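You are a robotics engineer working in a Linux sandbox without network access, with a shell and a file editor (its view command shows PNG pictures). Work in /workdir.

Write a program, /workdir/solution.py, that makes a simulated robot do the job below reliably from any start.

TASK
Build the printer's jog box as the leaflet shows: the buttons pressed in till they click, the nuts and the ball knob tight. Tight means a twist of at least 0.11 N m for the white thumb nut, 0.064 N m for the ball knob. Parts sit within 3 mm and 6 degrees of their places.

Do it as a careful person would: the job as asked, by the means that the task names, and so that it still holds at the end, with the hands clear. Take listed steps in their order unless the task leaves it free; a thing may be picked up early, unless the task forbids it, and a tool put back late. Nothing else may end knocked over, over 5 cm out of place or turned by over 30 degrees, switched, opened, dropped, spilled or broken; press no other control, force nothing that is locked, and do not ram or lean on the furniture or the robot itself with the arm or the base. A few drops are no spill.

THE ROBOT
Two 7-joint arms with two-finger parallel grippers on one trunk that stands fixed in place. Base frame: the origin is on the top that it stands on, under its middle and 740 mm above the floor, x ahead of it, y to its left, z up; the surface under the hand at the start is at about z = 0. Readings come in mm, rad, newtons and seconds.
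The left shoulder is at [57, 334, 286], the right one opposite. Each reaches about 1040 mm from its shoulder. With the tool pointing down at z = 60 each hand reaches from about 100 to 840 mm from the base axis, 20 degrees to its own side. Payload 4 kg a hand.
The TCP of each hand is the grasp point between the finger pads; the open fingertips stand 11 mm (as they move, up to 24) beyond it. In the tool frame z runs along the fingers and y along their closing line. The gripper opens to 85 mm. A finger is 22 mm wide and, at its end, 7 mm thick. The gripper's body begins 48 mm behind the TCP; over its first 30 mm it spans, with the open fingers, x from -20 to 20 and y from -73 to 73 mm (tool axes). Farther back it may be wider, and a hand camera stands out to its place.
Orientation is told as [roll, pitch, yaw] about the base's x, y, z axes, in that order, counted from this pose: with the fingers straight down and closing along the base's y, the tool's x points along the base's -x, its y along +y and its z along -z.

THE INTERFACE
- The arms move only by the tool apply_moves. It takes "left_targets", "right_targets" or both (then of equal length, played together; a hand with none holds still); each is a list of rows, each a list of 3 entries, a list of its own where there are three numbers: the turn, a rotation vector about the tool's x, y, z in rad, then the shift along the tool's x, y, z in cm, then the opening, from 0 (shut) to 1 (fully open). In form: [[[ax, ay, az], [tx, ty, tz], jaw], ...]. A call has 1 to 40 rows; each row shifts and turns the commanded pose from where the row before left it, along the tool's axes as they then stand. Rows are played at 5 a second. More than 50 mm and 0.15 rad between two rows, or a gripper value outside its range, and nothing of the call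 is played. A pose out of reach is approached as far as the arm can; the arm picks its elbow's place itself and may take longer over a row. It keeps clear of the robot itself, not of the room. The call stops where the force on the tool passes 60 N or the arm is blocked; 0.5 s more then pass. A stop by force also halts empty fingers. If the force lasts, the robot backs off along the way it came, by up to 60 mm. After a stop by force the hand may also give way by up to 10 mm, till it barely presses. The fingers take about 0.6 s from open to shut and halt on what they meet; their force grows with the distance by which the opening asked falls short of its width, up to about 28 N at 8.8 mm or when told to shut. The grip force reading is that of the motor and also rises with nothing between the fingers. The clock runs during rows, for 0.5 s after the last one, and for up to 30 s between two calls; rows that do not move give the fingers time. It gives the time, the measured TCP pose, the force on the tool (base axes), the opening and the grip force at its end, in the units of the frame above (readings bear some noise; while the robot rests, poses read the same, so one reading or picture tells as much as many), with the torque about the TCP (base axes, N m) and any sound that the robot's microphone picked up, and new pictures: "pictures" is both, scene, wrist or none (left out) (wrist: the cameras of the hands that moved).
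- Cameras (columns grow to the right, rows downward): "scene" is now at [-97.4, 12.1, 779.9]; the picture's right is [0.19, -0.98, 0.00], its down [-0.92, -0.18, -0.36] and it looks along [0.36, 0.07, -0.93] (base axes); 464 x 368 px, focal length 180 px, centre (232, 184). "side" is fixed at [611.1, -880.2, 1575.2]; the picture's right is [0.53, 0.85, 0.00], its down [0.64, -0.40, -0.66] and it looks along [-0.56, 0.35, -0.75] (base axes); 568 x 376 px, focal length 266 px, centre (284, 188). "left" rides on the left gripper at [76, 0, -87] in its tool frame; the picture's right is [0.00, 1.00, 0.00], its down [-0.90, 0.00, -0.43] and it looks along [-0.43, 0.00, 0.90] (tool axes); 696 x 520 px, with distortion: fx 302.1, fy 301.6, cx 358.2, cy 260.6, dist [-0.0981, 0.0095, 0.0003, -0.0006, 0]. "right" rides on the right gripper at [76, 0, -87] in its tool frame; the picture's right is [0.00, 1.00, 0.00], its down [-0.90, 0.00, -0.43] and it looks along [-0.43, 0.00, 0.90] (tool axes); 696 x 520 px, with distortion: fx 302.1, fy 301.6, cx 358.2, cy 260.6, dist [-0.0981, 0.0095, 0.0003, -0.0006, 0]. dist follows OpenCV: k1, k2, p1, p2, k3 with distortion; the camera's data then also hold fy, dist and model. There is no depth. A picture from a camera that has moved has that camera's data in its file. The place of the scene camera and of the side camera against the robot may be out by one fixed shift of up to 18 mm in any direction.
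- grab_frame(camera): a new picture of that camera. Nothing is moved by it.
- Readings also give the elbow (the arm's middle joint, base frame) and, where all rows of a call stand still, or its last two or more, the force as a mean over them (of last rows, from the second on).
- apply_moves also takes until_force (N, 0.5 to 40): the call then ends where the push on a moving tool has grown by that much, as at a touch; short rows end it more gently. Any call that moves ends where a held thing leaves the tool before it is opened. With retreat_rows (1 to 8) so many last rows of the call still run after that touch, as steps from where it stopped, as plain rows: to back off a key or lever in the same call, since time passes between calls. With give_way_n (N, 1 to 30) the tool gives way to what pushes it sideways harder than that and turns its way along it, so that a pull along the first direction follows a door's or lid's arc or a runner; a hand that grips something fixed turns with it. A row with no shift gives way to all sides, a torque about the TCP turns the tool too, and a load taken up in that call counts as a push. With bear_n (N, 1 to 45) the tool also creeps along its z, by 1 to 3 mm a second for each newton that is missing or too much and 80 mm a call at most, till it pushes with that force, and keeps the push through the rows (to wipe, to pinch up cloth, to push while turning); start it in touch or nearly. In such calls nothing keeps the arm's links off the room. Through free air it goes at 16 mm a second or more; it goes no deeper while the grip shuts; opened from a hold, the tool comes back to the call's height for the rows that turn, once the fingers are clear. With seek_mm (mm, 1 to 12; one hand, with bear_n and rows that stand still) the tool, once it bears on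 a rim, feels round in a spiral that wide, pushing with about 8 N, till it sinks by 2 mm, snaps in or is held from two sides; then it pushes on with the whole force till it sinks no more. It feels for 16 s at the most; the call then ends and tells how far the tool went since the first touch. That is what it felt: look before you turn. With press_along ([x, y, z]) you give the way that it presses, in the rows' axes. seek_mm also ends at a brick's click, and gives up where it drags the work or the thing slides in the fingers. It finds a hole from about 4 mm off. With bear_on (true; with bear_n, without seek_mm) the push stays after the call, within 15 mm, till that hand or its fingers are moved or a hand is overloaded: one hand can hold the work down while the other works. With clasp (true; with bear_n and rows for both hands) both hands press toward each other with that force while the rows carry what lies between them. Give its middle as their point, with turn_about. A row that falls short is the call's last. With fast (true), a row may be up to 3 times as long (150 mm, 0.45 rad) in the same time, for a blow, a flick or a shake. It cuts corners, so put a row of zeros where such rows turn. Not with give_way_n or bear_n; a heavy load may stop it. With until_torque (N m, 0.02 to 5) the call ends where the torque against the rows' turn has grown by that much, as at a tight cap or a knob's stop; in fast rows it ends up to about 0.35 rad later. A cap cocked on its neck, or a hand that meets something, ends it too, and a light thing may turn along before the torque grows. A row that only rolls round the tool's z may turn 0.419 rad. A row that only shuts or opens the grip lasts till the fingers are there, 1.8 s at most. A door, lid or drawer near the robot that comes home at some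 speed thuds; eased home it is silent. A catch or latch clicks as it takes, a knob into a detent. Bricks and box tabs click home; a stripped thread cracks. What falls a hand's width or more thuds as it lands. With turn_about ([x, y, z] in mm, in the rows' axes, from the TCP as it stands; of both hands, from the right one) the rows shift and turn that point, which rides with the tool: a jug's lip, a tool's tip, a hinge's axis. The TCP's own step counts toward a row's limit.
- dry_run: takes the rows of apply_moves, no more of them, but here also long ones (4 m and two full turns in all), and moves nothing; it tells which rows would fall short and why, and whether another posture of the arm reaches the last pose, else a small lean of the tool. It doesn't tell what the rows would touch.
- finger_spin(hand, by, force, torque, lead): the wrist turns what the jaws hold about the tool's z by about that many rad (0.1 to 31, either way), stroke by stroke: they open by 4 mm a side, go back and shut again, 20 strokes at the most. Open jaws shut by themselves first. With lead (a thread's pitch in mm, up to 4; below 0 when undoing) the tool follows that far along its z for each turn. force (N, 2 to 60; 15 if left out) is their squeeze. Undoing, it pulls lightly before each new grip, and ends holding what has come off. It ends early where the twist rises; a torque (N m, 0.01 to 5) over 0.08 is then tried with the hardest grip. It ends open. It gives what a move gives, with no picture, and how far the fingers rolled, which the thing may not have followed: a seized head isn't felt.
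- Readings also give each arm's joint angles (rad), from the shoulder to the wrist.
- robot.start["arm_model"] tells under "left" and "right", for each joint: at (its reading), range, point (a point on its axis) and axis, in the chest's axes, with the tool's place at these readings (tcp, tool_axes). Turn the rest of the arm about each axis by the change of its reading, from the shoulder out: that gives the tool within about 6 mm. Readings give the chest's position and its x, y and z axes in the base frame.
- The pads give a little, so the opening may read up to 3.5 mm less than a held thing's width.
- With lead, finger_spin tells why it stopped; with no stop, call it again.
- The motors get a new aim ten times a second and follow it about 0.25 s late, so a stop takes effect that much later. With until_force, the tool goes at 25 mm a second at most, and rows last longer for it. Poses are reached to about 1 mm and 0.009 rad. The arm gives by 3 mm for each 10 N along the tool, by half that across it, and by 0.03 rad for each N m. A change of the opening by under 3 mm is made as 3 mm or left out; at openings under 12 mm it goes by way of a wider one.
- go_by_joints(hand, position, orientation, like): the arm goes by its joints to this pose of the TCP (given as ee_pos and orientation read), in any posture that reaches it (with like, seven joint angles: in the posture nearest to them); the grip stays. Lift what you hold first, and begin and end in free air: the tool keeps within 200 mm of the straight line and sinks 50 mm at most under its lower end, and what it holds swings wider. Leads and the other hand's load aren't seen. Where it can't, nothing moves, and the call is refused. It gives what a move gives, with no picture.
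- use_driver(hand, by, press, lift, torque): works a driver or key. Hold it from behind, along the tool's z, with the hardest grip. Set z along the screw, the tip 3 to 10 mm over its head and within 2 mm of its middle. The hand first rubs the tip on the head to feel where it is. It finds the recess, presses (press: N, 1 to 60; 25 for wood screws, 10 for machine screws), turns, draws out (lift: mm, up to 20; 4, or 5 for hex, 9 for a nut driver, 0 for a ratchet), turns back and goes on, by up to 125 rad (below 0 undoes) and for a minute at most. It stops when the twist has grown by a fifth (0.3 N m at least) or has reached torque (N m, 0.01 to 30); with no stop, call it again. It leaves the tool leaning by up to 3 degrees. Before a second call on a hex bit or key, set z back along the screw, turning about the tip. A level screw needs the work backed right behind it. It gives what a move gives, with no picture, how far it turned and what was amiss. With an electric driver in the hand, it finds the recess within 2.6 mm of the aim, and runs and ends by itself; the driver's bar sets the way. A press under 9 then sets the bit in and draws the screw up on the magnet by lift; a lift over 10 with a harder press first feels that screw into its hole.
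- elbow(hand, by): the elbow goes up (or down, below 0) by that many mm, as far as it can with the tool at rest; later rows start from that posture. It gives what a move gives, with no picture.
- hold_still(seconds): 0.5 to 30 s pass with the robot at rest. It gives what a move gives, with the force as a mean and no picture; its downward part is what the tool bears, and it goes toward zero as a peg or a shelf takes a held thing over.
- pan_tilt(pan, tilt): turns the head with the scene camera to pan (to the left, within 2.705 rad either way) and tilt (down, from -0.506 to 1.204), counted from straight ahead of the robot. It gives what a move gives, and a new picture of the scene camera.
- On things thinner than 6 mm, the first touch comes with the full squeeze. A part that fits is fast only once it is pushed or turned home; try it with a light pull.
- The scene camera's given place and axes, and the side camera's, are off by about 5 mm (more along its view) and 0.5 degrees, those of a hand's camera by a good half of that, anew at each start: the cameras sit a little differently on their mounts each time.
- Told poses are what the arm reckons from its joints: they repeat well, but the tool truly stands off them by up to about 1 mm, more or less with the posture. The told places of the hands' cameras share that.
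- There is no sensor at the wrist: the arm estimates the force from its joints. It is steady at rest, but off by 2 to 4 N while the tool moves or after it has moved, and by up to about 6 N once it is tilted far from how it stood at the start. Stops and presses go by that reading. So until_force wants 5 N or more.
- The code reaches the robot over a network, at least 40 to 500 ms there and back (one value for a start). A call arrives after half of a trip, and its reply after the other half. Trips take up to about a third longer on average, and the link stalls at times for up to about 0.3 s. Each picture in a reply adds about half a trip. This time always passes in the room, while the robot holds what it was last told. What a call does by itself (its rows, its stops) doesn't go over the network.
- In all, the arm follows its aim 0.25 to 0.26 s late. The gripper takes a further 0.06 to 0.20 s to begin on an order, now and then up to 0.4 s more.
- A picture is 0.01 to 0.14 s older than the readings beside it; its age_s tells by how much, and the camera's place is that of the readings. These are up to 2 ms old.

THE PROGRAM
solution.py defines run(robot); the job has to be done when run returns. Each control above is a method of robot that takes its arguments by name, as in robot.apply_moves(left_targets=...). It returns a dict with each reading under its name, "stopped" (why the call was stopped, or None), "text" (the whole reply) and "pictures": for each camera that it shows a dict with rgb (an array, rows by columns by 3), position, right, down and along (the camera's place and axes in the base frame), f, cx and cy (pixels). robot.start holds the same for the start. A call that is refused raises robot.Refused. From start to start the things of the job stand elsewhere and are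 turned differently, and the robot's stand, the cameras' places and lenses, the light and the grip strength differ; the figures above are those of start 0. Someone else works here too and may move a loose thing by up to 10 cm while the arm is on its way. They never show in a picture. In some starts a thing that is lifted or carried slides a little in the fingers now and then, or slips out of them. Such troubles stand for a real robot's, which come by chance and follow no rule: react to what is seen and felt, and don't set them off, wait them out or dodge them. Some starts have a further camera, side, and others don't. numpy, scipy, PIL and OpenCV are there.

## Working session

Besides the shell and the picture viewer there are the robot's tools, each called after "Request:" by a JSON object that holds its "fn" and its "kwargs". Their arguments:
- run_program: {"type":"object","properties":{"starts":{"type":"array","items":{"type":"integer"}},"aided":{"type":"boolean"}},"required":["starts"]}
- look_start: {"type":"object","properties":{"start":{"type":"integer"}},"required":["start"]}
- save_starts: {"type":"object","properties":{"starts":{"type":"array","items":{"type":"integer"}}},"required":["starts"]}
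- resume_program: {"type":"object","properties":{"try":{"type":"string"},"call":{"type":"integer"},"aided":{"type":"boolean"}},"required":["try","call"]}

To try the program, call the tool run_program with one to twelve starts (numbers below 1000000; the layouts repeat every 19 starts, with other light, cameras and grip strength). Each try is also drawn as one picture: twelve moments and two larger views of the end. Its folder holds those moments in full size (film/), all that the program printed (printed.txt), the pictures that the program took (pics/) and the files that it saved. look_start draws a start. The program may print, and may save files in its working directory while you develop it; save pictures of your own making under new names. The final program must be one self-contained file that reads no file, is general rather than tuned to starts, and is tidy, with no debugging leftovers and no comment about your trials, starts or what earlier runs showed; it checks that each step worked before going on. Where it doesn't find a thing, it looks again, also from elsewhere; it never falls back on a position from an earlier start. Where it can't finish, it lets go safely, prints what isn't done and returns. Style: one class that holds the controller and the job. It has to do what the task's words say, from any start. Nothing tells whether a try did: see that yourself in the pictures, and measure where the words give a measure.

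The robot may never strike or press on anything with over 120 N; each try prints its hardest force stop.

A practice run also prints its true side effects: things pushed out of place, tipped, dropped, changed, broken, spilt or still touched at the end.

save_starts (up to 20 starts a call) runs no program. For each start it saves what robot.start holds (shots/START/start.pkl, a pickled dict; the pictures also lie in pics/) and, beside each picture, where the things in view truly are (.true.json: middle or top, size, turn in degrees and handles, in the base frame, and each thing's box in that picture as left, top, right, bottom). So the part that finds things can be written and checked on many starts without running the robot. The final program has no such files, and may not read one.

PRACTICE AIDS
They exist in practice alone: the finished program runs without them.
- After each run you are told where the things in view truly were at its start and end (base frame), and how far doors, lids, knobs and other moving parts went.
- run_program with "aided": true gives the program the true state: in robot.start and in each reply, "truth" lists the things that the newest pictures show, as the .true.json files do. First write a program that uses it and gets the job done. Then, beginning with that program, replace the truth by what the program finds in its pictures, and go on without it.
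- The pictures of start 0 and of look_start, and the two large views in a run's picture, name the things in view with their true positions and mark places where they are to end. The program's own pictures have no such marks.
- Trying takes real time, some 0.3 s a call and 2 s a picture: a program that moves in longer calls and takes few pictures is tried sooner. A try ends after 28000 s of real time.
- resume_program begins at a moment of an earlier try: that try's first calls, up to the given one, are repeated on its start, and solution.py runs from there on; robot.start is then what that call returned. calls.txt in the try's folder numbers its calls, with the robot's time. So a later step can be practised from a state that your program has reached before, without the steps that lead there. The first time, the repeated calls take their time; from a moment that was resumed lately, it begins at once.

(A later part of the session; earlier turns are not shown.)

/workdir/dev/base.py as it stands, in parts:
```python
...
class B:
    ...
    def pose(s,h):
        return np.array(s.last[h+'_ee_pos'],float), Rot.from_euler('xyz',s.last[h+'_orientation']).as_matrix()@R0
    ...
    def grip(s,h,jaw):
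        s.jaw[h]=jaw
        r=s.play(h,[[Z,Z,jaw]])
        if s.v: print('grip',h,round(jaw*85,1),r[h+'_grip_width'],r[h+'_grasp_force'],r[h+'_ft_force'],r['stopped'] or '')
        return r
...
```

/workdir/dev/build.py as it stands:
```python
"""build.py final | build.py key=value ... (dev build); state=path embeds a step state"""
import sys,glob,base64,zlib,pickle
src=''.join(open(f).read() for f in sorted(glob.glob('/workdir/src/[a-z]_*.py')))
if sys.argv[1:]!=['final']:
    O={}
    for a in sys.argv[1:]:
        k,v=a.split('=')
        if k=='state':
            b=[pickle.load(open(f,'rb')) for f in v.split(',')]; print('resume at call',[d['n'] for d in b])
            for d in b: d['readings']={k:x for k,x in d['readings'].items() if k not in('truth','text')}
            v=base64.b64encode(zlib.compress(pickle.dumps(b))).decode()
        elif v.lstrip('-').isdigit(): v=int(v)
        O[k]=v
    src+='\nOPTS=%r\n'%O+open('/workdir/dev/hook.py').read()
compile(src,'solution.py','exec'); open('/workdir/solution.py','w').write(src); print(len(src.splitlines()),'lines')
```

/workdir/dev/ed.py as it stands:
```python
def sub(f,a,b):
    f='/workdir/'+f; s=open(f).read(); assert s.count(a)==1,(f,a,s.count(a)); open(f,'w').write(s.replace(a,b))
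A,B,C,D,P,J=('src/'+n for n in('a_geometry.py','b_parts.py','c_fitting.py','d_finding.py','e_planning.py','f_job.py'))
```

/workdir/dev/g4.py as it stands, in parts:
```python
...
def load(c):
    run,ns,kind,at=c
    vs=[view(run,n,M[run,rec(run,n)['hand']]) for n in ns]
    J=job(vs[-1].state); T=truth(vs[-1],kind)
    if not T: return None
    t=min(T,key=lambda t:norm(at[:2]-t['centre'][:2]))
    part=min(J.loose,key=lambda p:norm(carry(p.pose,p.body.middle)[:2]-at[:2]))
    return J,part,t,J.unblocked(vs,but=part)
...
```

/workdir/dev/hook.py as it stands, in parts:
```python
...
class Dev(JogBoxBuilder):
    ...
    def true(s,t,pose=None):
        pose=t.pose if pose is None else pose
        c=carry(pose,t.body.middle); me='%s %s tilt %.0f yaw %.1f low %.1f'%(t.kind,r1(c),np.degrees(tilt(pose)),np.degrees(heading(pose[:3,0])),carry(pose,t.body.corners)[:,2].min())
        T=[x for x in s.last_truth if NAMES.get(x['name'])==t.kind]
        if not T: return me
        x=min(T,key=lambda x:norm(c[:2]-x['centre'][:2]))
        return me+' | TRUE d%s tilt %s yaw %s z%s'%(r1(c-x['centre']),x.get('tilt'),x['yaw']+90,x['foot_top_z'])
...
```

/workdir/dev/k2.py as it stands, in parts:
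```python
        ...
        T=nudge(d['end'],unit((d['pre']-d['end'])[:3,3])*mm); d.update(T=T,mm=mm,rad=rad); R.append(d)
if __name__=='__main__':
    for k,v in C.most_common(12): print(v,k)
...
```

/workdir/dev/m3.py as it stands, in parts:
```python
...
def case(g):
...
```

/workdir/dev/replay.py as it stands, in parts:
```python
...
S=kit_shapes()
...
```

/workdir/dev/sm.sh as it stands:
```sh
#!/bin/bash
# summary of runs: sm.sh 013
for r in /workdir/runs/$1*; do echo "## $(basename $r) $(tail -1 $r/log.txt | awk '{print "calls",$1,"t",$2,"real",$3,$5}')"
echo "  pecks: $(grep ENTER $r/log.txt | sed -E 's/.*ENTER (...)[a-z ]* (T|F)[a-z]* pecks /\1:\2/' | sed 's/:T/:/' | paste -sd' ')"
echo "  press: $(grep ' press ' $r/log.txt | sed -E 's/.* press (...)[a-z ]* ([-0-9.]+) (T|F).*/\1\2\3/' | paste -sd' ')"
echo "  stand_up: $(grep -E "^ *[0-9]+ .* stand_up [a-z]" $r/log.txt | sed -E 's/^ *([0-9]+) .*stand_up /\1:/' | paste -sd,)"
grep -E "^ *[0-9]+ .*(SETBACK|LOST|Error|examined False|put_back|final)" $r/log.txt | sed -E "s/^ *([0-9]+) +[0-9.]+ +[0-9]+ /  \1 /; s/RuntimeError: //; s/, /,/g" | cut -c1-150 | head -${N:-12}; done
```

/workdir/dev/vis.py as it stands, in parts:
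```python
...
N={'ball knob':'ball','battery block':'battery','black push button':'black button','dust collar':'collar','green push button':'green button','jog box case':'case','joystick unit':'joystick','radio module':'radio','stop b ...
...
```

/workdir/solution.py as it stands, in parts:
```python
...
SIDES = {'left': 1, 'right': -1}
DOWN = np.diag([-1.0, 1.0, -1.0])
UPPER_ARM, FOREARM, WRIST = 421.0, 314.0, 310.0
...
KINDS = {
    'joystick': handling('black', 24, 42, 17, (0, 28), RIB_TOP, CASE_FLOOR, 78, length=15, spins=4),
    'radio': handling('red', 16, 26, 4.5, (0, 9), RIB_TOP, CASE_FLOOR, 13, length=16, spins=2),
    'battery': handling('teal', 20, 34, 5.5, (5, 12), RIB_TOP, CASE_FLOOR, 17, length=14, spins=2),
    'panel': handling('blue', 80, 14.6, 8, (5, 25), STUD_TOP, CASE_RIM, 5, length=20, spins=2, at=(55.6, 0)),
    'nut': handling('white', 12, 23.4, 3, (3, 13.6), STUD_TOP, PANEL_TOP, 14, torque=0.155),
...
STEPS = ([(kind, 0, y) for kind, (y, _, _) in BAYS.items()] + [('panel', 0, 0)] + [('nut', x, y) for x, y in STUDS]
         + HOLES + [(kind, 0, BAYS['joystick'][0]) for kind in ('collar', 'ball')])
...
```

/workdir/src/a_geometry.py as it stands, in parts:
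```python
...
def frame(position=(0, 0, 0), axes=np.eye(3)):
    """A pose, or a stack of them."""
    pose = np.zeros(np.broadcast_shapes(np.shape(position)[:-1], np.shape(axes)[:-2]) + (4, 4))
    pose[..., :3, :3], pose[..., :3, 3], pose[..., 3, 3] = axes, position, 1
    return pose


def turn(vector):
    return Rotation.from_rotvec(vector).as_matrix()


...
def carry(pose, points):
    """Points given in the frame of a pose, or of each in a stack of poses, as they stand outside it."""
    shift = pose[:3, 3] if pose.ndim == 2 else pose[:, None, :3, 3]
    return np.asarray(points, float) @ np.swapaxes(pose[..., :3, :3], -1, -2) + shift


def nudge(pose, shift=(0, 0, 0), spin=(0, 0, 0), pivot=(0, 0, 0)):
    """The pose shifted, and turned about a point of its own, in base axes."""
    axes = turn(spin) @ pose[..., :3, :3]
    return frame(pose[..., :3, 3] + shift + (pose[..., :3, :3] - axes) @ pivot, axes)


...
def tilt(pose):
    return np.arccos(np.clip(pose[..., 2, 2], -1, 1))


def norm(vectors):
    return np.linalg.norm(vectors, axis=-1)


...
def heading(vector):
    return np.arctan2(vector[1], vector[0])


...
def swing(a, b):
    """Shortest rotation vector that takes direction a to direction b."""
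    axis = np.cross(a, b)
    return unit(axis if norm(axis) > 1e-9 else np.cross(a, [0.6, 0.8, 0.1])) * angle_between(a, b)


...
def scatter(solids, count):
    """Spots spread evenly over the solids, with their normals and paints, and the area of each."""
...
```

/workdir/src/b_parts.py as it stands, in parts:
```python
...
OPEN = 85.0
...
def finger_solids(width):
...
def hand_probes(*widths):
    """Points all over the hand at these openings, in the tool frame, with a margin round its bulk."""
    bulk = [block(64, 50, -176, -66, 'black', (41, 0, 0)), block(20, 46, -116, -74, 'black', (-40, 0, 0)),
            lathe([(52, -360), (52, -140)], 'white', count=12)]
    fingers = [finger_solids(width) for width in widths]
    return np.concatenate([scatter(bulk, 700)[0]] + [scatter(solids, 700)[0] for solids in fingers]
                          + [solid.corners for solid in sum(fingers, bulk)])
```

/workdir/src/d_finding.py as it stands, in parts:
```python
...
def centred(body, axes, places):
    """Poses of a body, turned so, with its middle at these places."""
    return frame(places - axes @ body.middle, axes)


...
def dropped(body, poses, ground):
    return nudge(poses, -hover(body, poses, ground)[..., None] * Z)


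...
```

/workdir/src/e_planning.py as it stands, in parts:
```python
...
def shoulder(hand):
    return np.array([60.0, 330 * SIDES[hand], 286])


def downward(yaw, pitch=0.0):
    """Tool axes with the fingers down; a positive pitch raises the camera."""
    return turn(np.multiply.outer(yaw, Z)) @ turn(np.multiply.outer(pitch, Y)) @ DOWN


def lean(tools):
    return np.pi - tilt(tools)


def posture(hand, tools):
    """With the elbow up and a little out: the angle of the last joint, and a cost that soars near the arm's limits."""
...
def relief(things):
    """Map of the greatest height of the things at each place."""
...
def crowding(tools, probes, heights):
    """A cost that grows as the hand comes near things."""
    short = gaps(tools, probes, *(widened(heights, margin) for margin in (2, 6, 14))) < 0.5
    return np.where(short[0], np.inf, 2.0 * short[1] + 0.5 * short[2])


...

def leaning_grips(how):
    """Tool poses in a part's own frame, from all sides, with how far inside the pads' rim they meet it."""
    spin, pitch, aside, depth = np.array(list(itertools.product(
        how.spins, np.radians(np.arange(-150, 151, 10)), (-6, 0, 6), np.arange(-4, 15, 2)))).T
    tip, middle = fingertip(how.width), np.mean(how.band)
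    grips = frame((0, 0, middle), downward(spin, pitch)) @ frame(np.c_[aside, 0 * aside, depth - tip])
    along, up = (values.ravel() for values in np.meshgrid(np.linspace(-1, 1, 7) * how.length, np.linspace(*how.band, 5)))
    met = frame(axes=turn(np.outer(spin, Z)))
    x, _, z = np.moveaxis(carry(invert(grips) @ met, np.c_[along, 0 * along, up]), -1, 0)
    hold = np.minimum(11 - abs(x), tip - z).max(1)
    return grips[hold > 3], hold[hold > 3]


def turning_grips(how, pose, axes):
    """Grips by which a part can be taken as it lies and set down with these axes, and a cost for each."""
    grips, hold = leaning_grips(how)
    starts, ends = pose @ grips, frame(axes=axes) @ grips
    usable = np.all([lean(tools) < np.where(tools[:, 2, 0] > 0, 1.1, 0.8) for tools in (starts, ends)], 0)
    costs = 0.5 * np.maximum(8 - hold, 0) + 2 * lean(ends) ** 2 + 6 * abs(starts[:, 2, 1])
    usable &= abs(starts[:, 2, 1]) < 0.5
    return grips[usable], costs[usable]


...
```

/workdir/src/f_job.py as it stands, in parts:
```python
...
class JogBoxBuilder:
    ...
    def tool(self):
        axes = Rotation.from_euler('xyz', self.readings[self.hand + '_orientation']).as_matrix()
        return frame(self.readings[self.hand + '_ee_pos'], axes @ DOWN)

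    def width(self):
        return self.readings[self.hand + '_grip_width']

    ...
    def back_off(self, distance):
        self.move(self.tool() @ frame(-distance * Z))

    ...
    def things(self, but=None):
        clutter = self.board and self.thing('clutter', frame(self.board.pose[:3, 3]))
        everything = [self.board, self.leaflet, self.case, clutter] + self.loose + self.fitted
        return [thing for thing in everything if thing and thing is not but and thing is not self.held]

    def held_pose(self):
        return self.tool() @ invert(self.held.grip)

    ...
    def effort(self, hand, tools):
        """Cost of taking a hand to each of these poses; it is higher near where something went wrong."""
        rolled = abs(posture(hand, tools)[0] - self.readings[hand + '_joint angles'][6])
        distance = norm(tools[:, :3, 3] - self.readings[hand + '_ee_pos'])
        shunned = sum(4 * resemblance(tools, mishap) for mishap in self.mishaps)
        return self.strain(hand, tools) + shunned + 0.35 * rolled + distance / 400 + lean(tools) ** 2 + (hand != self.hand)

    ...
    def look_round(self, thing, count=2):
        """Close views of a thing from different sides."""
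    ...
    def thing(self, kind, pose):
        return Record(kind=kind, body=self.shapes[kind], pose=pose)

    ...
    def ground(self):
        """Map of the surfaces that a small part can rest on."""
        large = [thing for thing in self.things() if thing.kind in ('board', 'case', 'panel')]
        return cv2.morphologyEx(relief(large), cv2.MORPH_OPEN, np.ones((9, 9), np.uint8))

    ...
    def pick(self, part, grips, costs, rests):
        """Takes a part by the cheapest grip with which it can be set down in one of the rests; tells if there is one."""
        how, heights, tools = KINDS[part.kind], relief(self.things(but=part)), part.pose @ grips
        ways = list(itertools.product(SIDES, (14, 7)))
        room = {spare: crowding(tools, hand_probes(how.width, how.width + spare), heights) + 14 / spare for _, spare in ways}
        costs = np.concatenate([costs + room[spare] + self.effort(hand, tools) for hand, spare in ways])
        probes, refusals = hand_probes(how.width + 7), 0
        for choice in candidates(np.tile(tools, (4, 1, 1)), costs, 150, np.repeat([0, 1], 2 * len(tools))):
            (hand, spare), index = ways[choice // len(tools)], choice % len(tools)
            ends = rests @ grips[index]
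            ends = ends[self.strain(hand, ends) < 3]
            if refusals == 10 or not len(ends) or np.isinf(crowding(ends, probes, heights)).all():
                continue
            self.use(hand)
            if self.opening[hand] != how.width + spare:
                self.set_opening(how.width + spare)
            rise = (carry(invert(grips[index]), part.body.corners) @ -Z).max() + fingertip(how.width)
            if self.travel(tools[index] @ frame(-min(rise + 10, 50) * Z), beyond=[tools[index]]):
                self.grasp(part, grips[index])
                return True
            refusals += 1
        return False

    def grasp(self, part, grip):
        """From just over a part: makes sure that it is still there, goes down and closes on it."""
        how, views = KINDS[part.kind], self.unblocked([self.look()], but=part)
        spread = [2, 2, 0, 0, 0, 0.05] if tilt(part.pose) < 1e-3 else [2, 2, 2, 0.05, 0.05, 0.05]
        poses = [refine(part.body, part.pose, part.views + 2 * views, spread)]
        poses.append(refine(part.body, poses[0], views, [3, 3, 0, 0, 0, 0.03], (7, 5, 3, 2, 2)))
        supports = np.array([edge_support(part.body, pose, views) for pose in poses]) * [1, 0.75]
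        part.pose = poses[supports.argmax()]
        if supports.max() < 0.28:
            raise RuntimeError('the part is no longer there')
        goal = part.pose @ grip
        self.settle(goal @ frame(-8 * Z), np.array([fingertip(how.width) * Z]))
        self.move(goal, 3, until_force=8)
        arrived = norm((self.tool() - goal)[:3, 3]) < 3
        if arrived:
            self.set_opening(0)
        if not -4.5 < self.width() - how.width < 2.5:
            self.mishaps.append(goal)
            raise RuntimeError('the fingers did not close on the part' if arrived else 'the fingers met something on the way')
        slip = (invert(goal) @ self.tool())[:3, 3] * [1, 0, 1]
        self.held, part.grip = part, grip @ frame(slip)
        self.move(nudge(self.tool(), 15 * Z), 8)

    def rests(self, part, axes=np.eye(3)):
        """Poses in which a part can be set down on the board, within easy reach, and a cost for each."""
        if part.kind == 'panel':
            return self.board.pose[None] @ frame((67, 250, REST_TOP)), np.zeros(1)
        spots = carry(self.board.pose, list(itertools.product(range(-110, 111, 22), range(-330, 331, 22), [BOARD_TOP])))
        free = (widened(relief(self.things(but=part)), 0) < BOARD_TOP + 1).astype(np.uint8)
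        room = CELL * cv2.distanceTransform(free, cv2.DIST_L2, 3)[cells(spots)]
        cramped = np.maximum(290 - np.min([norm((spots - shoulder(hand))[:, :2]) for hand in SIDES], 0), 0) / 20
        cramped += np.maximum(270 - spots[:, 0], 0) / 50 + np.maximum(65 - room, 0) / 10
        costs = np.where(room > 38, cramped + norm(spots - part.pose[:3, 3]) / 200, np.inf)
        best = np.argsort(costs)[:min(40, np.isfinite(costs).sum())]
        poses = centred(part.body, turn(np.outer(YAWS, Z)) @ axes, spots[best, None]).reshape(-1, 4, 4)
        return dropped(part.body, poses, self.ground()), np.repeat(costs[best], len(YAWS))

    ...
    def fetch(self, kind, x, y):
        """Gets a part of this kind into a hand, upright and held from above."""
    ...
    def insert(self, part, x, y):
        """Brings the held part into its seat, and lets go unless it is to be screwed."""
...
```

```bash
cd /workdir/dev; cat > k5.py <<'E'
"""offline planning of all layouts with perfect sight and a modelled dry run: k5.py seed [layouts]"""
from replay import *
from multiprocessing import Pool
def things_of(s):
    T={}
    for f in glob.glob(f'/workdir/shots/{s}/pics/*.true.json'):
        j=json.load(open(f))
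        for t in (j if isinstance(j,list) else j.get('things',j)): T[t['name'],tuple(np.round(t['centre']))]=t
    return [t for t in T.values() if t['name'] in N]
FP={}
class Fake(JogBoxBuilder):
    def __init__(s,lay,rng):
        s.shapes=S; s.hand,s.held='right',None; s.opening=dict.fromkeys(SIDES,OPEN); s.loose,s.fitted,s.blanks,s.mishaps=[],[],[],[]; s.log=[]; s.refused=0
        s.readings={}; s.board=s.leaflet=s.case=None
        for s.hand in SIDES: s.play([frame((330,560*SIDES[s.hand],260),downward(np.pi))])
        T=things_of(lay); c=[t for t in T if N[t['name']]=='case'][0]['centre']
        s.case=s.thing('case',frame((*c[:2],8))); s.board=s.thing('board',frame((*c[:2],0))); s.leaflet=s.thing('leaflet',frame((c[0]+187,c[1],0)))
        s.loose=[s.thing('panel',frame((c[0]+67,c[1]+250,20)))]; g=s.ground()
        for t in T:
            k=N[t['name']]
            if k in('case','board','leaflet','panel'): continue
            tl=np.radians(t.get('tilt',0) if t.get('tilt',0)>4 and k!='ball' else 0); a=turn(np.radians(t['yaw']+90)*Z); h=rng.uniform(0,7)
            if 0<tl<1: d=np.array(t['centre'][:2])-c[:2]; d=d*(abs(d)>[125,350]); h=heading(d)+np.pi/2
            a=turn(tl*np.array([np.cos(h),np.sin(h),0]))@a
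            s.loose.append(s.thing(k,dropped(S[k],centred(S[k],a,np.array(t['centre'])),g)))
    def reaches(s,poses):
        w=round(s.width())
        if w not in FP: F=finger_solids(w); FP[w]=np.concatenate([scatter(F,400)[0]]+[x.corners for x in F]),hand_probes(w)[:700:3]
        T=np.array(poses); ok=True
        for pr,rb,rm in zip(FP[w],(57,36),(36,15)):
            p=carry(T,pr)
            ok&=all(norm(p[...,:2]-(60,y)).min()>rb for y in(330,-330)) and (norm(p[...,:2])>rm+17*(p[...,2]<45)).all()
        d=norm(T[:,:3,3]-WRIST*T[:,:3,2]-shoulder(s.hand)); ok&=d.min()>248 and d.max()<730
        s.refused+=not ok
        if ok and (T[:,0,3]-WRIST*T[:,0,2]).max()>s.board.pose[0,3]+345: s.log.append('WALL%d'%((T[:,0,3]-WRIST*T[:,0,2]).max()-s.board.pose[0,3]))
        return ok
    def play(s,poses,**o):
        T=poses[-1]; s.readings=dict(s.readings); s.readings[s.hand+'_ee_pos']=T[:3,3]; s.readings[s.hand+'_orientation']=Rotation.from_matrix(T[:3,:3]@DOWN).as_euler('xyz')
        s.readings[s.hand+'_grip_width']=KINDS[s.held.kind].width if s.held else s.opening[s.hand]; s.readings[s.hand+'_joint angles']=[0]*6+[posture(s.hand,T)[0]]
    def look(s): return None
    def locate(s,kind):
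        p=[p for p in s.loose if p.kind==kind][0]
        if tilt(p.pose)<0.05: p.pose=nudge(p.pose,spin=swing(p.pose[:3,2],Z))
        s.look_round(p); return p
    def grasp(s,part,grip):
        T=part.pose@grip; s.held=part; part.grip=grip; s.opening[s.hand]=0; s.play([nudge(T,15*Z)]); s.log.append('%s%d'%(s.hand[0],np.degrees(lean(T))))
    def lower(s,d,**k): s.play([nudge(s.tool(),-(d-4)*Z)]); s.log.append('put(%d,%d)%d'%(*s.held_pose()[:2,3],np.degrees(lean(s.tool()))))
    def sight_part(s,*a): pass
    def sight_case(s,*a): return s.case.pose
    def sight_shaft(s,*a): return 0,60
    def enter(s,part,seat,case): s.play([case@seat@part.grip]); return True
    def fasten(s,part): s.back_off(45)
def one(a):
    seed,lay=a; J=Fake(lay,np.random.default_rng(seed*100+lay)); out=[]
    for kind,x,y in STEPS:
        P=[p for p in J.loose if p.kind==kind]
        if not P: continue
        J.log=[]; J.refused=0; at=P[0].pose[:3,3].round().astype(int); tl=np.degrees(tilt(P[0].pose)); t0=time.time()
        try: part=J.fetch(kind,x,y); J.insert(part,x,y); J.fasten(part)
        except RuntimeError as e:
            J.log.append('FAIL '+str(e)); J.loose=[p for p in J.loose if p is not P[0]]; J.held=None; J.opening[J.hand]=OPEN; J.play([frame((380,250*SIDES[J.hand],260),downward(np.pi))])
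            if kind=='panel': break
        if len(J.log)>3 or J.refused>2 or any(l[0] in'FW' for l in J.log) or '-v' in sys.argv and len(J.log)>1: out.append('%s(%d,%d)t%d: %s r%d %.0fs'%(kind,*at[:2],tl,' '.join(J.log),J.refused,time.time()-t0))
    return '%d '%lay+'\n   '.join(out)
if __name__=='__main__':
    A=[int(a) for a in sys.argv[1:] if a!='-v']
    for r in Pool(2).imap(one,[(A[0],l) for l in A[1:] or range(19)]): print(r,flush=True)
E
time OMP_NUM_THREADS=1 python k5.py 0
```

```text
0 
1 joystick(290,375)t0: l9 put(274,430)9 l10 put(274,430)9 l10 put(274,430)9 l10 put(274,430)9 FAIL the part does not stay upright r0 14s
2 radio(209,438)t9: l27 put(274,380)20 l10 put(274,380)9 l10 put(274,380)9 l10 put(274,380)9 FAIL the part does not stay upright r0 10s
3 radio(257,374)t26: FAIL there is no way to take hold of the part r0 2s
   nut(498,39)t90: l17 put(450,234)17 l59 put(428,242)29 l0 r0 8s
4 black button(170,-237)t84: l4 put(310,-185)3 r33 put(339,-198)49 r0 r0 10s
5 
6 green button(184,-281)t84: r35 put(462,-227)36 r43 put(450,-220)40 r0 r0 11s
7 green button(167,-327)t84: r38 put(324,-177)39 r23 put(378,-147)60 r0 r0 10s
8 
9 
10 radio(232,418)t0: l39 put(274,430)39 l20 put(274,430)20 l10 put(274,430)9 l9 put(274,430)9 FAIL the part does not stay upright r0 12s
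11 white button(183,-307)t0: l0 r4 3s
12 
13 
14 radio(123,412)t0: l39 put(274,430)40 l10 put(274,430)9 l10 put(274,430)9 l10 put(274,430)9 FAIL the part does not stay upright r0 10s
15 
16 
17 
18 white button(226,-344)t84: r38 put(326,-148)39 l33 put(334,-170)49 l0 r0 9s
real	6m10.430s
user	11m14.016s
sys	0m17.014s
```

```bash
cd /workdir/dev; python - <<'E'
from ed import *
sub(J,'''        cramped = np.maximum(290 - np.min([norm((spots - shoulder(hand))[:, :2]) for hand in SIDES], 0), 0) / 20
        cramped += np.maximum(270 - spots[:, 0], 0) / 50 + np.maximum(65 - room, 0) / 10
        costs = np.where(room > 38, cramped + norm(spots - part.pose[:3, 3]) / 200, np.inf)
''','''        handy = np.all([norm((spots - shoulder(hand))[:, :2]) > 270 for hand in SIDES], 0) & (spots[:, 0] > 240)
        costs = np.where(handy & (room > 38), np.maximum(65 - room, 0) / 10 + norm(spots - part.pose[:3, 3]) / 200, np.inf)
''')
E
cat > k6.py <<'E'
from k5 import *
J=Fake(3,np.random.default_rng(3)); p=J.locate('radio'); how=KINDS['radio']
print(p.pose.round(2))
g,c=turning_grips(how,p.pose,np.eye(3)); T=p.pose@g; print(len(g))
h=relief(J.things(but=p))
for sp in (14,7): r=crowding(T,hand_probes(how.width,how.width+sp),h); print(np.isfinite(r).sum(),[np.isfinite(r+J.effort(k,T)).sum() for k in SIDES])
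print(np.isfinite(J.rests(p)[1]).sum())
E
python k6.py;  time OMP_NUM_THREADS=1 python k5.py 0 1 2 10 14 -v
```

```text
[[-1.0000e+00 -3.0000e-02  0.0000e+00  2.5700e+02]
 [ 3.0000e-02 -9.0000e-01  4.4000e-01  3.7382e+02]
 [-2.0000e-02  4.4000e-01  9.0000e-01  5.5500e+00]
 [ 0.0000e+00  0.0000e+00  0.0000e+00  1.0000e+00]]
547
0 [np.int64(0), np.int64(0)]
0 [np.int64(0), np.int64(0)]
480
1 radio(159,425)t0: l29 put(405,-76)29 l0 r0 5s
   battery(188,307)t15: l25 put(384,-76)39 l0 r0 5s
   joystick(290,375)t0: l9 put(406,-76)9 l0 r0 6s
   nut(494,-91)t20: l10 put(450,-98)9 l0 r0 6s
2 radio(209,438)t9: l27 put(318,-126)19 l0 r0 5s
10 radio(232,418)t0: l39 put(274,-76)39 l0 r0 5s
   joystick(119,231)t0: l29 put(252,-75)29 l0 r0 5s
   black button(300,-309)t84: r33 put(340,-97)50 r0 r0 4s
14 radio(123,412)t0: l39 put(450,-54)39 l0 r0 4s
   battery(94,243)t0: l39 put(274,-76)39 l0 r0 4s
   nut(486,47)t48: l7 put(450,-54)39 l0 r0 5s
real	1m9.784s
user	1m53.585s
sys	0m5.926s
```

```bash
cd /workdir/dev; python - <<'E'
from ed import *
sub(P,'''    """Tool poses in a part's own frame, from all sides, with how far inside the pads' rim they meet it."""
    spin, pitch, aside, depth = np.array(list(itertools.product(
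        how.spins, np.radians(np.arange(-150, 151, 10)), (-6, 0, 6), np.arange(-4, 15, 2)))).T
''','''    """Tool poses in a part's own frame, from all sides, and a cost for each.

    It is least where the pads meet the part squarely and well inside their rim.
    """
    spin, pitch, skew, aside, depth = np.array(list(itertools.product(
        how.spins, np.radians(np.arange(-150, 151, 10)), (0, -0.25, 0.25) if how.length else (0,),
        (-6, 0, 6), np.arange(-4, 15, 2)))).T
''')
sub(P,'''    return grips[hold > 3], hold[hold > 3]
''','''    skewing = frame((0, 0, middle), turn(met[:, :3, 0] * skew[:, None])) @ frame(-middle * Z)
    return (skewing @ grips)[hold > 3], (0.5 * np.maximum(8 - hold, 0) + 24 * abs(skew))[hold > 3]
''')
sub(P,"    grips, hold = leaning_grips(how)\n","    grips, costs = leaning_grips(how)\n")
sub(P,"    costs = 0.5 * np.maximum(8 - hold, 0) + 2 * lean(ends) ** 2","    costs = costs + 2 * lean(ends) ** 2")
E
python k6.py | tail -4; OMP_NUM_THREADS=1 python k5.py 0 3 18 -v; cat g8.py | head -20; OMP_NUM_THREADS=1 python g8.py 008_start3 | tail -3
```

```text
1153
66 [np.int64(25), np.int64(0)]
66 [np.int64(25), np.int64(0)]
480
3 radio(257,374)t26: FAIL there is no way to take hold of the part r0 4s
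   battery(173,267)t14: r28 put(296,176)29 r0 r0 6s
   nut(498,39)t90: l17 put(450,234)17 l59 put(428,242)29 l0 r0 7s
   black button(286,-358)t0: r10 put(340,-264)9 r0 r0 8s
18 radio(192,440)t9: l19 put(290,-126)9 l0 r0 4s
   joystick(50,233)t0: r39 put(312,-148)39 r0 r0 6s
   white button(226,-344)t84: r38 put(326,-148)39 l33 put(334,-170)49 l0 r0 7s
"""offline take_stock on recorded views"""
from replay import *
def stock(run):
    ns=numbers(run)[:16]
    class Fake(JogBoxBuilder):
        def travel(s,goal,beyond=()): return True
        def park(s): pass
        def look(s):
            n=ns.pop(0); v=view(run,n,s.mounts[s.hand]); assert v.hand==s.hand; s.T+=v.truth; return v
    R=Record(start=rec(run,ns[0])['state']['readings']); J=Fake(R); J.T=[]; t0=time.time(); J.take_stock()
    out=[f'{run} {time.time()-t0:.0f}s {len(J.loose)} loose']
    for t in J.things():
        c=carry(t.pose,t.body.middle); T=[x for x in J.T if N.get(x['name'])==t.kind]
        x=min(T,key=lambda x:norm(c[:2]-x['centre'][:2])); d=c-x['centre']
        if norm(d[:2])>4: out.append(f"   {t.kind} {np.round(d,1)} tilt {np.degrees(tilt(t.pose)):.0f}/{x['tilt']}")
    return '\n'.join(out)
from multiprocessing import Pool
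for o in Pool(2).map(stock,sys.argv[1:]): print(o)multiprocessing.pool.RemoteTraceback: 
"""
Traceback (most recent call last):
  File "/workdir/dev/g8.py", line 14, in stock
    x=min(T,key=lambda x:norm(c[:2]-x['centre'][:2])); d=c-x['centre']
ValueError: min() iterable argument is empty
"""

The above exception was the direct cause of the following exception:

Traceback (most recent call last):
  File "/workdir/dev/g8.py", line 18, in <module>
    for o in Pool(2).map(stock,sys.argv[1:]): print(o)
             ~~~~~~~~~~~^^^^^^^^^^^^^^^^^^^^
ValueError: min() iterable argument is empty
```

```bash
cd /workdir/dev; python - <<'E'
from ed import *
sub(P,'''    skewing = frame((0, 0, middle), turn(met[:, :3, 0] * skew[:, None])) @ frame(-middle * Z)
    return (skewing @ grips)[hold > 3], (0.5 * np.maximum(8 - hold, 0) + 24 * abs(skew))[hold > 3]
''','''    grips = skewed(how, grips, met[:, :3, 0] * skew[:, None])
    return grips[hold > 3], (0.5 * np.maximum(8 - hold, 0) + 24 * abs(skew))[hold > 3]
''')
sub(P,'''def leaning_grips(how):''','''def skewed(how, grips, spins):
    """Grips turned about the middle of the band that the pads meet."""
    middle = np.mean(how.band) * Z
    return frame(middle, turn(spins)) @ frame(-middle) @ grips


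def squared(how, grip):
    """The grip once the part has turned to lie flat on the pads."""
    return skewed(how, grip, swing(grip[:3, 1], grip[:3, 1] * [1, 1, 0]))


def leaning_grips(how):''')
sub(J,"            ends = rests @ grips[index]\n","            ends = rests @ squared(how, grips[index])\n")
sub(J,"part, grip @ frame(slip)","part, squared(how, grip) @ frame(slip)")
sub('dev/k5.py',"part.grip=grip; s.opening","part.grip=squared(KINDS[part.kind],grip); s.opening")
sub('dev/g8.py',"    for t in J.things():\n","    for t in [t for t in J.things() if t.kind!='clutter']:\n")
E
OMP_NUM_THREADS=1 python k5.py 0 3 -v;  OMP_NUM_THREADS=1 python g8.py 008_start3 | tail -3; cd ..; python dev/build.py verbose=0
```

```text
3 radio(257,374)t26: l14 put(296,198)10 l0 r0 5s
   battery(173,267)t14: r28 put(296,176)29 r0 r0 5s
   nut(498,39)t90: l17 put(450,234)17 l59 put(428,242)29 l0 r0 8s
   black button(286,-358)t0: r10 put(340,-264)9 r0 r0 7s
008_start3 16s 14 loose
   leaflet [-5.4 -0.3 -0.5] tilt 0/0
1746 lines
```

Request:
{"fn": "run_program", "kwargs": {"starts": [45,50,41,52], "aided": true}}

```text
start 45: the program ran to its end; ended at 1640 s after 761 calls; force stops 0; side effects: none; picture: runs/016_start45/film.png
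truly, at the start (base frame, mm): joystick unit middle [202.0, 329.0, 47.0], turned -165.0 degrees; battery block middle [40.0, 244.0, 9.0], turned -17.0 degrees; radio module middle [218.0, 459.0, 7.0], turned -177.0 degrees; button panel middle [357.0, 300.0, 33.0], turned -90.0 degrees; dust collar middle [443.0, -252.0, 11.0], turned 101.0 degrees; white thumb nut middle [432.0, -154.0, 15.0], turned 9.0 degrees; white thumb nut middle [445.0, 163.0, 12.0], turned -82.0 degrees; ball knob middle [345.0, -298.0, 23.0], turned 33.0 degrees; white push button middle [298.0, -101.0, 22.0], turned -28.0 degrees; green push button middle [158.0, -338.0, 13.0], turned 5.0 degrees; yellow push button middle [251.0, -332.0, 14.0], turned -70.0 degrees; black push button middle [57.0, -242.0, 14.0], turned 165.0 degrees; black push button middle [174.0, -214.0, 22.0], turned 0.0 degrees; stop button middle [164.0, -119.0, 28.0], turned -100.0 degrees; jog box leaflet middle [573.0, 23.0, 133.0], turned -89.0 degrees; trial print middle [630.0, 550.0, 45.0], turned -76.0 degrees
truly, at the end (base frame, mm): joystick unit middle [290.0, 112.0, 51.0], turned -179.0 degrees; battery block middle [290.0, 44.0, 21.0], turned -91.0 degrees; button panel middle [290.0, 51.0, 67.0], turned -91.0 degrees; dust collar middle [290.0, 111.0, 65.0], turned 149.0 degrees; white thumb nut middle [240.0, 148.0, 66.0], turned -173.0 degrees; white thumb nut middle [340.0, -45.0, 66.0], turned -143.0 degrees; ball knob middle [290.0, 112.0, 99.0], turned -66.0 degrees; white push button middle [256.0, 52.0, 55.0], turned -1.0 degrees; green push button middle [256.0, 11.0, 55.0], turned -179.0 degrees; yellow push button middle [255.0, -30.0, 55.0], turned -24.0 degrees; black push button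 middle [303.0, -31.0, 55.0], turned 138.0 degrees; black push button middle [304.0, 10.0, 55.0], turned 14.0 degrees; stop button middle [304.0, 53.0, 61.0], turned -53.0 degrees; yellow cloth middle [259.0, -581.0, 21.0], its own corners [[202.0, -645.0, 1.0], [177.0, -578.0, 1.0], [332.0, -590.0, 1.0], [308.0, -695.0, 2.0]], 24% lying open; purple filament reel middle [575.0, -662.0, 99.0], turned -40.0 degrees; yellow filament reel middle [580.0, -670.0, 33.0], turned -90.0 degrees

start 50: the program ran to its end; ended at 1686 s after 748 calls; force stops 0; side effects: none; picture: runs/016_start50/film.png
truly, at the start (base frame, mm): joystick unit middle [248.0, 266.0, 47.0], turned 107.0 degrees; battery block middle [176.0, 274.0, 13.0], turned 116.0 degrees; radio module middle [220.0, 381.0, 12.0], turned 104.0 degrees; button panel middle [407.0, 250.0, 33.0], turned -90.0 degrees; dust collar middle [509.0, -424.0, 6.0], turned -50.0 degrees; white thumb nut middle [469.0, -132.0, 15.0], turned -107.0 degrees; white thumb nut middle [492.0, 52.0, 11.0], turned 79.0 degrees; ball knob middle [445.0, -336.0, 23.0], turned 164.0 degrees; white push button middle [367.0, -267.0, 22.0], turned 155.0 degrees; yellow push button middle [329.0, -422.0, 14.0], turned 131.0 degrees; black push button middle [275.0, -166.0, 22.0], turned 14.0 degrees; jog box leaflet middle [628.0, 12.0, 133.0], turned -92.0 degrees; jog box case middle [340.0, 0.0, 36.0], turned -90.0 degrees; jog box parts board middle [340.0, 0.0, 10.0], turned -90.0 degrees
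truly, at the end (base frame, mm): button panel middle [342.0, 0.0, 67.0], turned -90.0 degrees; dust collar middle [341.0, 61.0, 65.0], turned 20.0 degrees; white thumb nut middle [392.0, -96.0, 66.0], turned -2.0 degrees; ball knob middle [341.0, 60.0, 99.0], turned 70.0 degrees; black push button middle [356.0, -82.0, 55.0], turned 63.0 degrees; stop button middle [356.0, 2.0, 61.0], turned 103.0 degrees; yellow cloth middle [310.0, -631.0, 21.0], its own corners [[252.0, -695.0, 1.0], [227.0, -628.0, 1.0], [382.0, -640.0, 1.0], [358.0, -745.0, 2.0]], 24% lying open; purple filament reel middle [625.0, -712.0, 99.0], turned -40.0 degrees; yellow filament reel middle [630.0, -720.0, 33.0], turned -90.0 degrees; trial print middle [680.0, 500.0, 45.0], turned -76.0 degrees; teal filament reel middle [630.0, 745.0, 33.0], turned -70.0 degrees

start 41: the program ran to its end; ended at 1595 s after 704 calls; force stops 0; side effects: none; picture: runs/016_start41/film.png
truly, at the start (base frame, mm): joystick unit middle [196.0, 180.0, 47.0], turned 3.0 degrees; battery block middle [171.0, 267.0, 12.0], turned -160.0 degrees; radio module middle [257.0, 377.0, 12.0], turned 88.0 degrees; button panel middle [407.0, 250.0, 33.0], turned -90.0 degrees; dust collar middle [480.0, -391.0, 6.0], turned -84.0 degrees; white thumb nut middle [483.0, -195.0, 15.0], turned 11.0 degrees; white thumb nut middle [499.0, 46.0, 12.0], turned 91.0 degrees; ball knob middle [501.0, -272.0, 15.0], turned -119.0 degrees; white push button middle [290.0, -204.0, 22.0], turned 167.0 degrees; yellow push button middle [361.0, -204.0, 22.0], turned -147.0 degrees; black push button middle [286.0, -358.0, 22.0], turned 29.0 degrees; black push button middle [204.0, -210.0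, 22.0], turned 179.0 degrees; jog box leaflet middle [624.0, -12.0, 133.0], turned -91.0 degrees; jog box case middle [340.0, 0.0, 36.0], turned -90.0 degrees; jog box parts board middle [340.0, 0.0, 10.0], turned -90.0 degrees
truly, at the end (base frame, mm): joystick unit middle [340.0, 62.0, 51.0], turned -90.0 degrees; battery block middle [339.0, -6.0, 21.0], turned 89.0 degrees; button panel middle [340.0, 1.0, 67.0], turned -91.0 degrees; white thumb nut middle [389.0, -95.0, 66.0], turned -41.0 degrees; white push button middle [306.0, 2.0, 55.0], turned 175.0 degrees; green push button middle [305.0, -39.0, 55.0], turned -146.0 degrees; yellow push button middle [305.0, -80.0, 55.0], turned -85.0 degrees; black push button middle [353.0, -81.0, 55.0], turned 20.0 degrees; black push button middle [353.0, -40.0, 55.0], turned 149.0 degrees; stop button middle [354.0, 3.0, 61.0], turned 158.0 degrees; yellow cloth middle [310.0, -631.0, 21.0], its own corners [[252.0, -695.0, 1.0], [227.0, -628.0, 1.0], [382.0, -640.0, 1.0], [358.0, -745.0, 2.0]], 24% lying open; purple filament reel middle [625.0, -712.0, 99.0], turned -40.0 degrees; yellow filament reel middle [630.0, -720.0, 33.0], turned -90.0 degrees; printed cone middle [660.0, 580.0, 35.0], turned -90.0 degrees; trial print middle [680.0, 500.0, 45.0], turned -76.0 degrees; teal filament reel middle [630.0, 745.0, 33.0], turned -70.0 degrees
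battery: the part is no longer there

start 52: the program ran to its end; ended at 1613 s after 690 calls; force stops 0; side effects: none; picture: runs/016_start52/film.png
truly, at the start (base frame, mm): joystick unit middle [260.0, 299.0, 47.0], turned 71.0 degrees; radio module middle [123.0, 412.0, 7.0], turned 25.0 degrees; button panel middle [407.0, 350.0, 33.0], turned -90.0 degrees; dust collar middle [468.0, -318.0, 6.0], turned -33.0 degrees; white thumb nut middle [378.0, -91.0, 15.0], turned 175.0 degrees; white thumb nut middle [491.0, 47.0, 11.0], turned 55.0 degrees; ball knob middle [435.0, -186.0, 23.0], turned 87.0 degrees; white push button middle [304.0, -294.0, 14.0], turned -53.0 degrees; yellow push button middle [302.0, -147.0, 22.0], turned -163.0 degrees; black push button middle [211.0, -50.0, 22.0], turned 42.0 degrees; black push button middle [273.0, -228.0, 22.0], turned -130.0 degrees; jog box leaflet middle [625.0, 104.0, 133.0], turned -91.0 degrees; jog box case middle [340.0, 100.0, 36.0], turned -90.0 degrees; jog box parts board middle [340.0, 100.0, 10.0], turned -90.0 degrees
truly, at the end (base frame, mm): joystick unit middle [338.0, 161.0, 51.0], turned 1.0 degrees; battery block middle [339.0, 92.0, 21.0], turned 90.0 degrees; button panel middle [339.0, 100.0, 67.0], turned -90.0 degrees; white thumb nut middle [390.0, 5.0, 66.0], turned 35.0 degrees; white push button middle [305.0, 100.0, 55.0], turned -23.0 degrees; green push button middle [305.0, 59.0, 55.0], turned 27.0 degrees; yellow push button middle [305.0, 18.0, 55.0], turned -147.0 degrees; black push button middle [353.0, 59.0, 55.0], turned 110.0 degrees; black push button middle [353.0, 18.0, 55.0], turned -116.0 degrees; stop button middle [353.0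, 102.0, 61.0], turned 147.0 degrees; yellow cloth middle [309.0, -531.0, 21.0], its own corners [[252.0, -595.0, 1.0], [227.0, -528.0, 1.0], [382.0, -540.0, 1.0], [358.0, -645.0, 2.0]], 24% lying open; purple filament reel middle [625.0, -612.0, 99.0], turned -40.0 degrees; yellow filament reel middle [630.0, -620.0, 33.0], turned -90.0 degrees; trial print middle [680.0, 600.0, 45.0], turned -76.0 degrees; printed cone middle [660.0, 680.0, 35.0], turned -90.0 degrees
```

```bash
cd /workdir; dev/sm.sh 016
```

```text
## 016_start41 calls 704 t 1595.2 real 2233 END
  pecks: rad:1 bat:2 joy:2 pan:1 nut:1 nut:1 whi:1 gre:1 yel:1 bla:1 bla:1 sto:1 col:1 bal:1
  press: rad0.0F bat-0.3F joy-0.8F nut-0.6F nut-0.5F whi-0.2T gre-0.4T yel-0.0T bla-0.4T bla-0.1T sto-0.1T col-0.3F bal-0.8F
  stand_up: 60:radio,113:battery,252:nut,275:nut,523:black button
  117 l SETBACK the part is no longer there
  686 r put_back [339.3,-0.1] [340.7,1.9]
  702 r final case [339.3,-0.1,36.5] tilt 0 yaw -0.3 low 8.0 | TRUE d[0.3,-2.1,0.5] tilt 0 yaw -1.0 z[8.0,65.0]
## 016_start45 calls 761 t 1640.0 real 2342 END
  pecks: rad:1 bat:1 joy:1 pan:1 nut:1 nut:1 whi:1 gre:3 yel:1 bla:1 bla:1 sto:1 col:2 bal:1
  press: rad0.0F bat-0.4F joy-0.7F nut-0.6F nut-0.5F whi-0.3T gre0.0T yel-0.3T bla-0.2T bla-0.2T sto-0.2T col-0.0F bal-1.1F
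  stand_up: 61:radio,114:battery,242:nut,263:nut,413:green button,557:black button,651:collar
  747 r put_back [290.2,49.8] [293.3,49.9]
  759 r final case [290.2,49.8,36.5] tilt 0 yaw -0.1 low 8.0 | TRUE d[0.2,-1.2,0.5] tilt 0 yaw 0.0 z[8.0,65.0]
## 016_start50 calls 748 t 1686.2 real 2346 END
  pecks: rad:1 bat:1 joy:1 pan:1 nut:1 nut:1 whi:1 gre:1 yel:1 bla:1 bla:1 sto:1 col:1 bal:1
  press: rad0.6F bat-0.1F joy-0.1F nut0.3F nut0.1F whi0.2T gre0.4T yel0.1T bla0.3T bla0.3T sto0.5T col0.5F bal-0.6F
  stand_up: 60:radio,116:battery,242:nut,396:green button,518:black button,574:stop button,594:stop button
  733 r put_back [340.8,0.2] [346.9,0.2]
  746 r final case [340.8,0.2,36.5] tilt 0 yaw 0.1 low 8.0 | TRUE d[-0.2,0.2,0.5] tilt 0 yaw 0.0 z[8.0,65.0]
## 016_start52 calls 690 t 1612.6 real 2233 END
  pecks: rad:1 bat:1 joy:1 pan:1 nut:1 nut:1 whi:2 gre:1 yel:1 bla:1 bla:1 sto:1 col:1 bal:2
  press: rad0.3F bat-0.4F joy-0.7F nut0.0F nut-0.2F whi-0.1T gre0.3T yel0.1T bla0.1T bla0.2T sto0.4T col-0.1F bal-1.0F
  stand_up: 60:radio,123:battery,249:nut
  672 r put_back [339.7,99.9] [343.8,97.8]
  688 r final case [339.7,99.9,36.5] tilt 0 yaw -0.2 low 8.0 | TRUE d[0.7,-1.1,0.5] tilt 0 yaw 0.0 z[8.0,65.0]
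```

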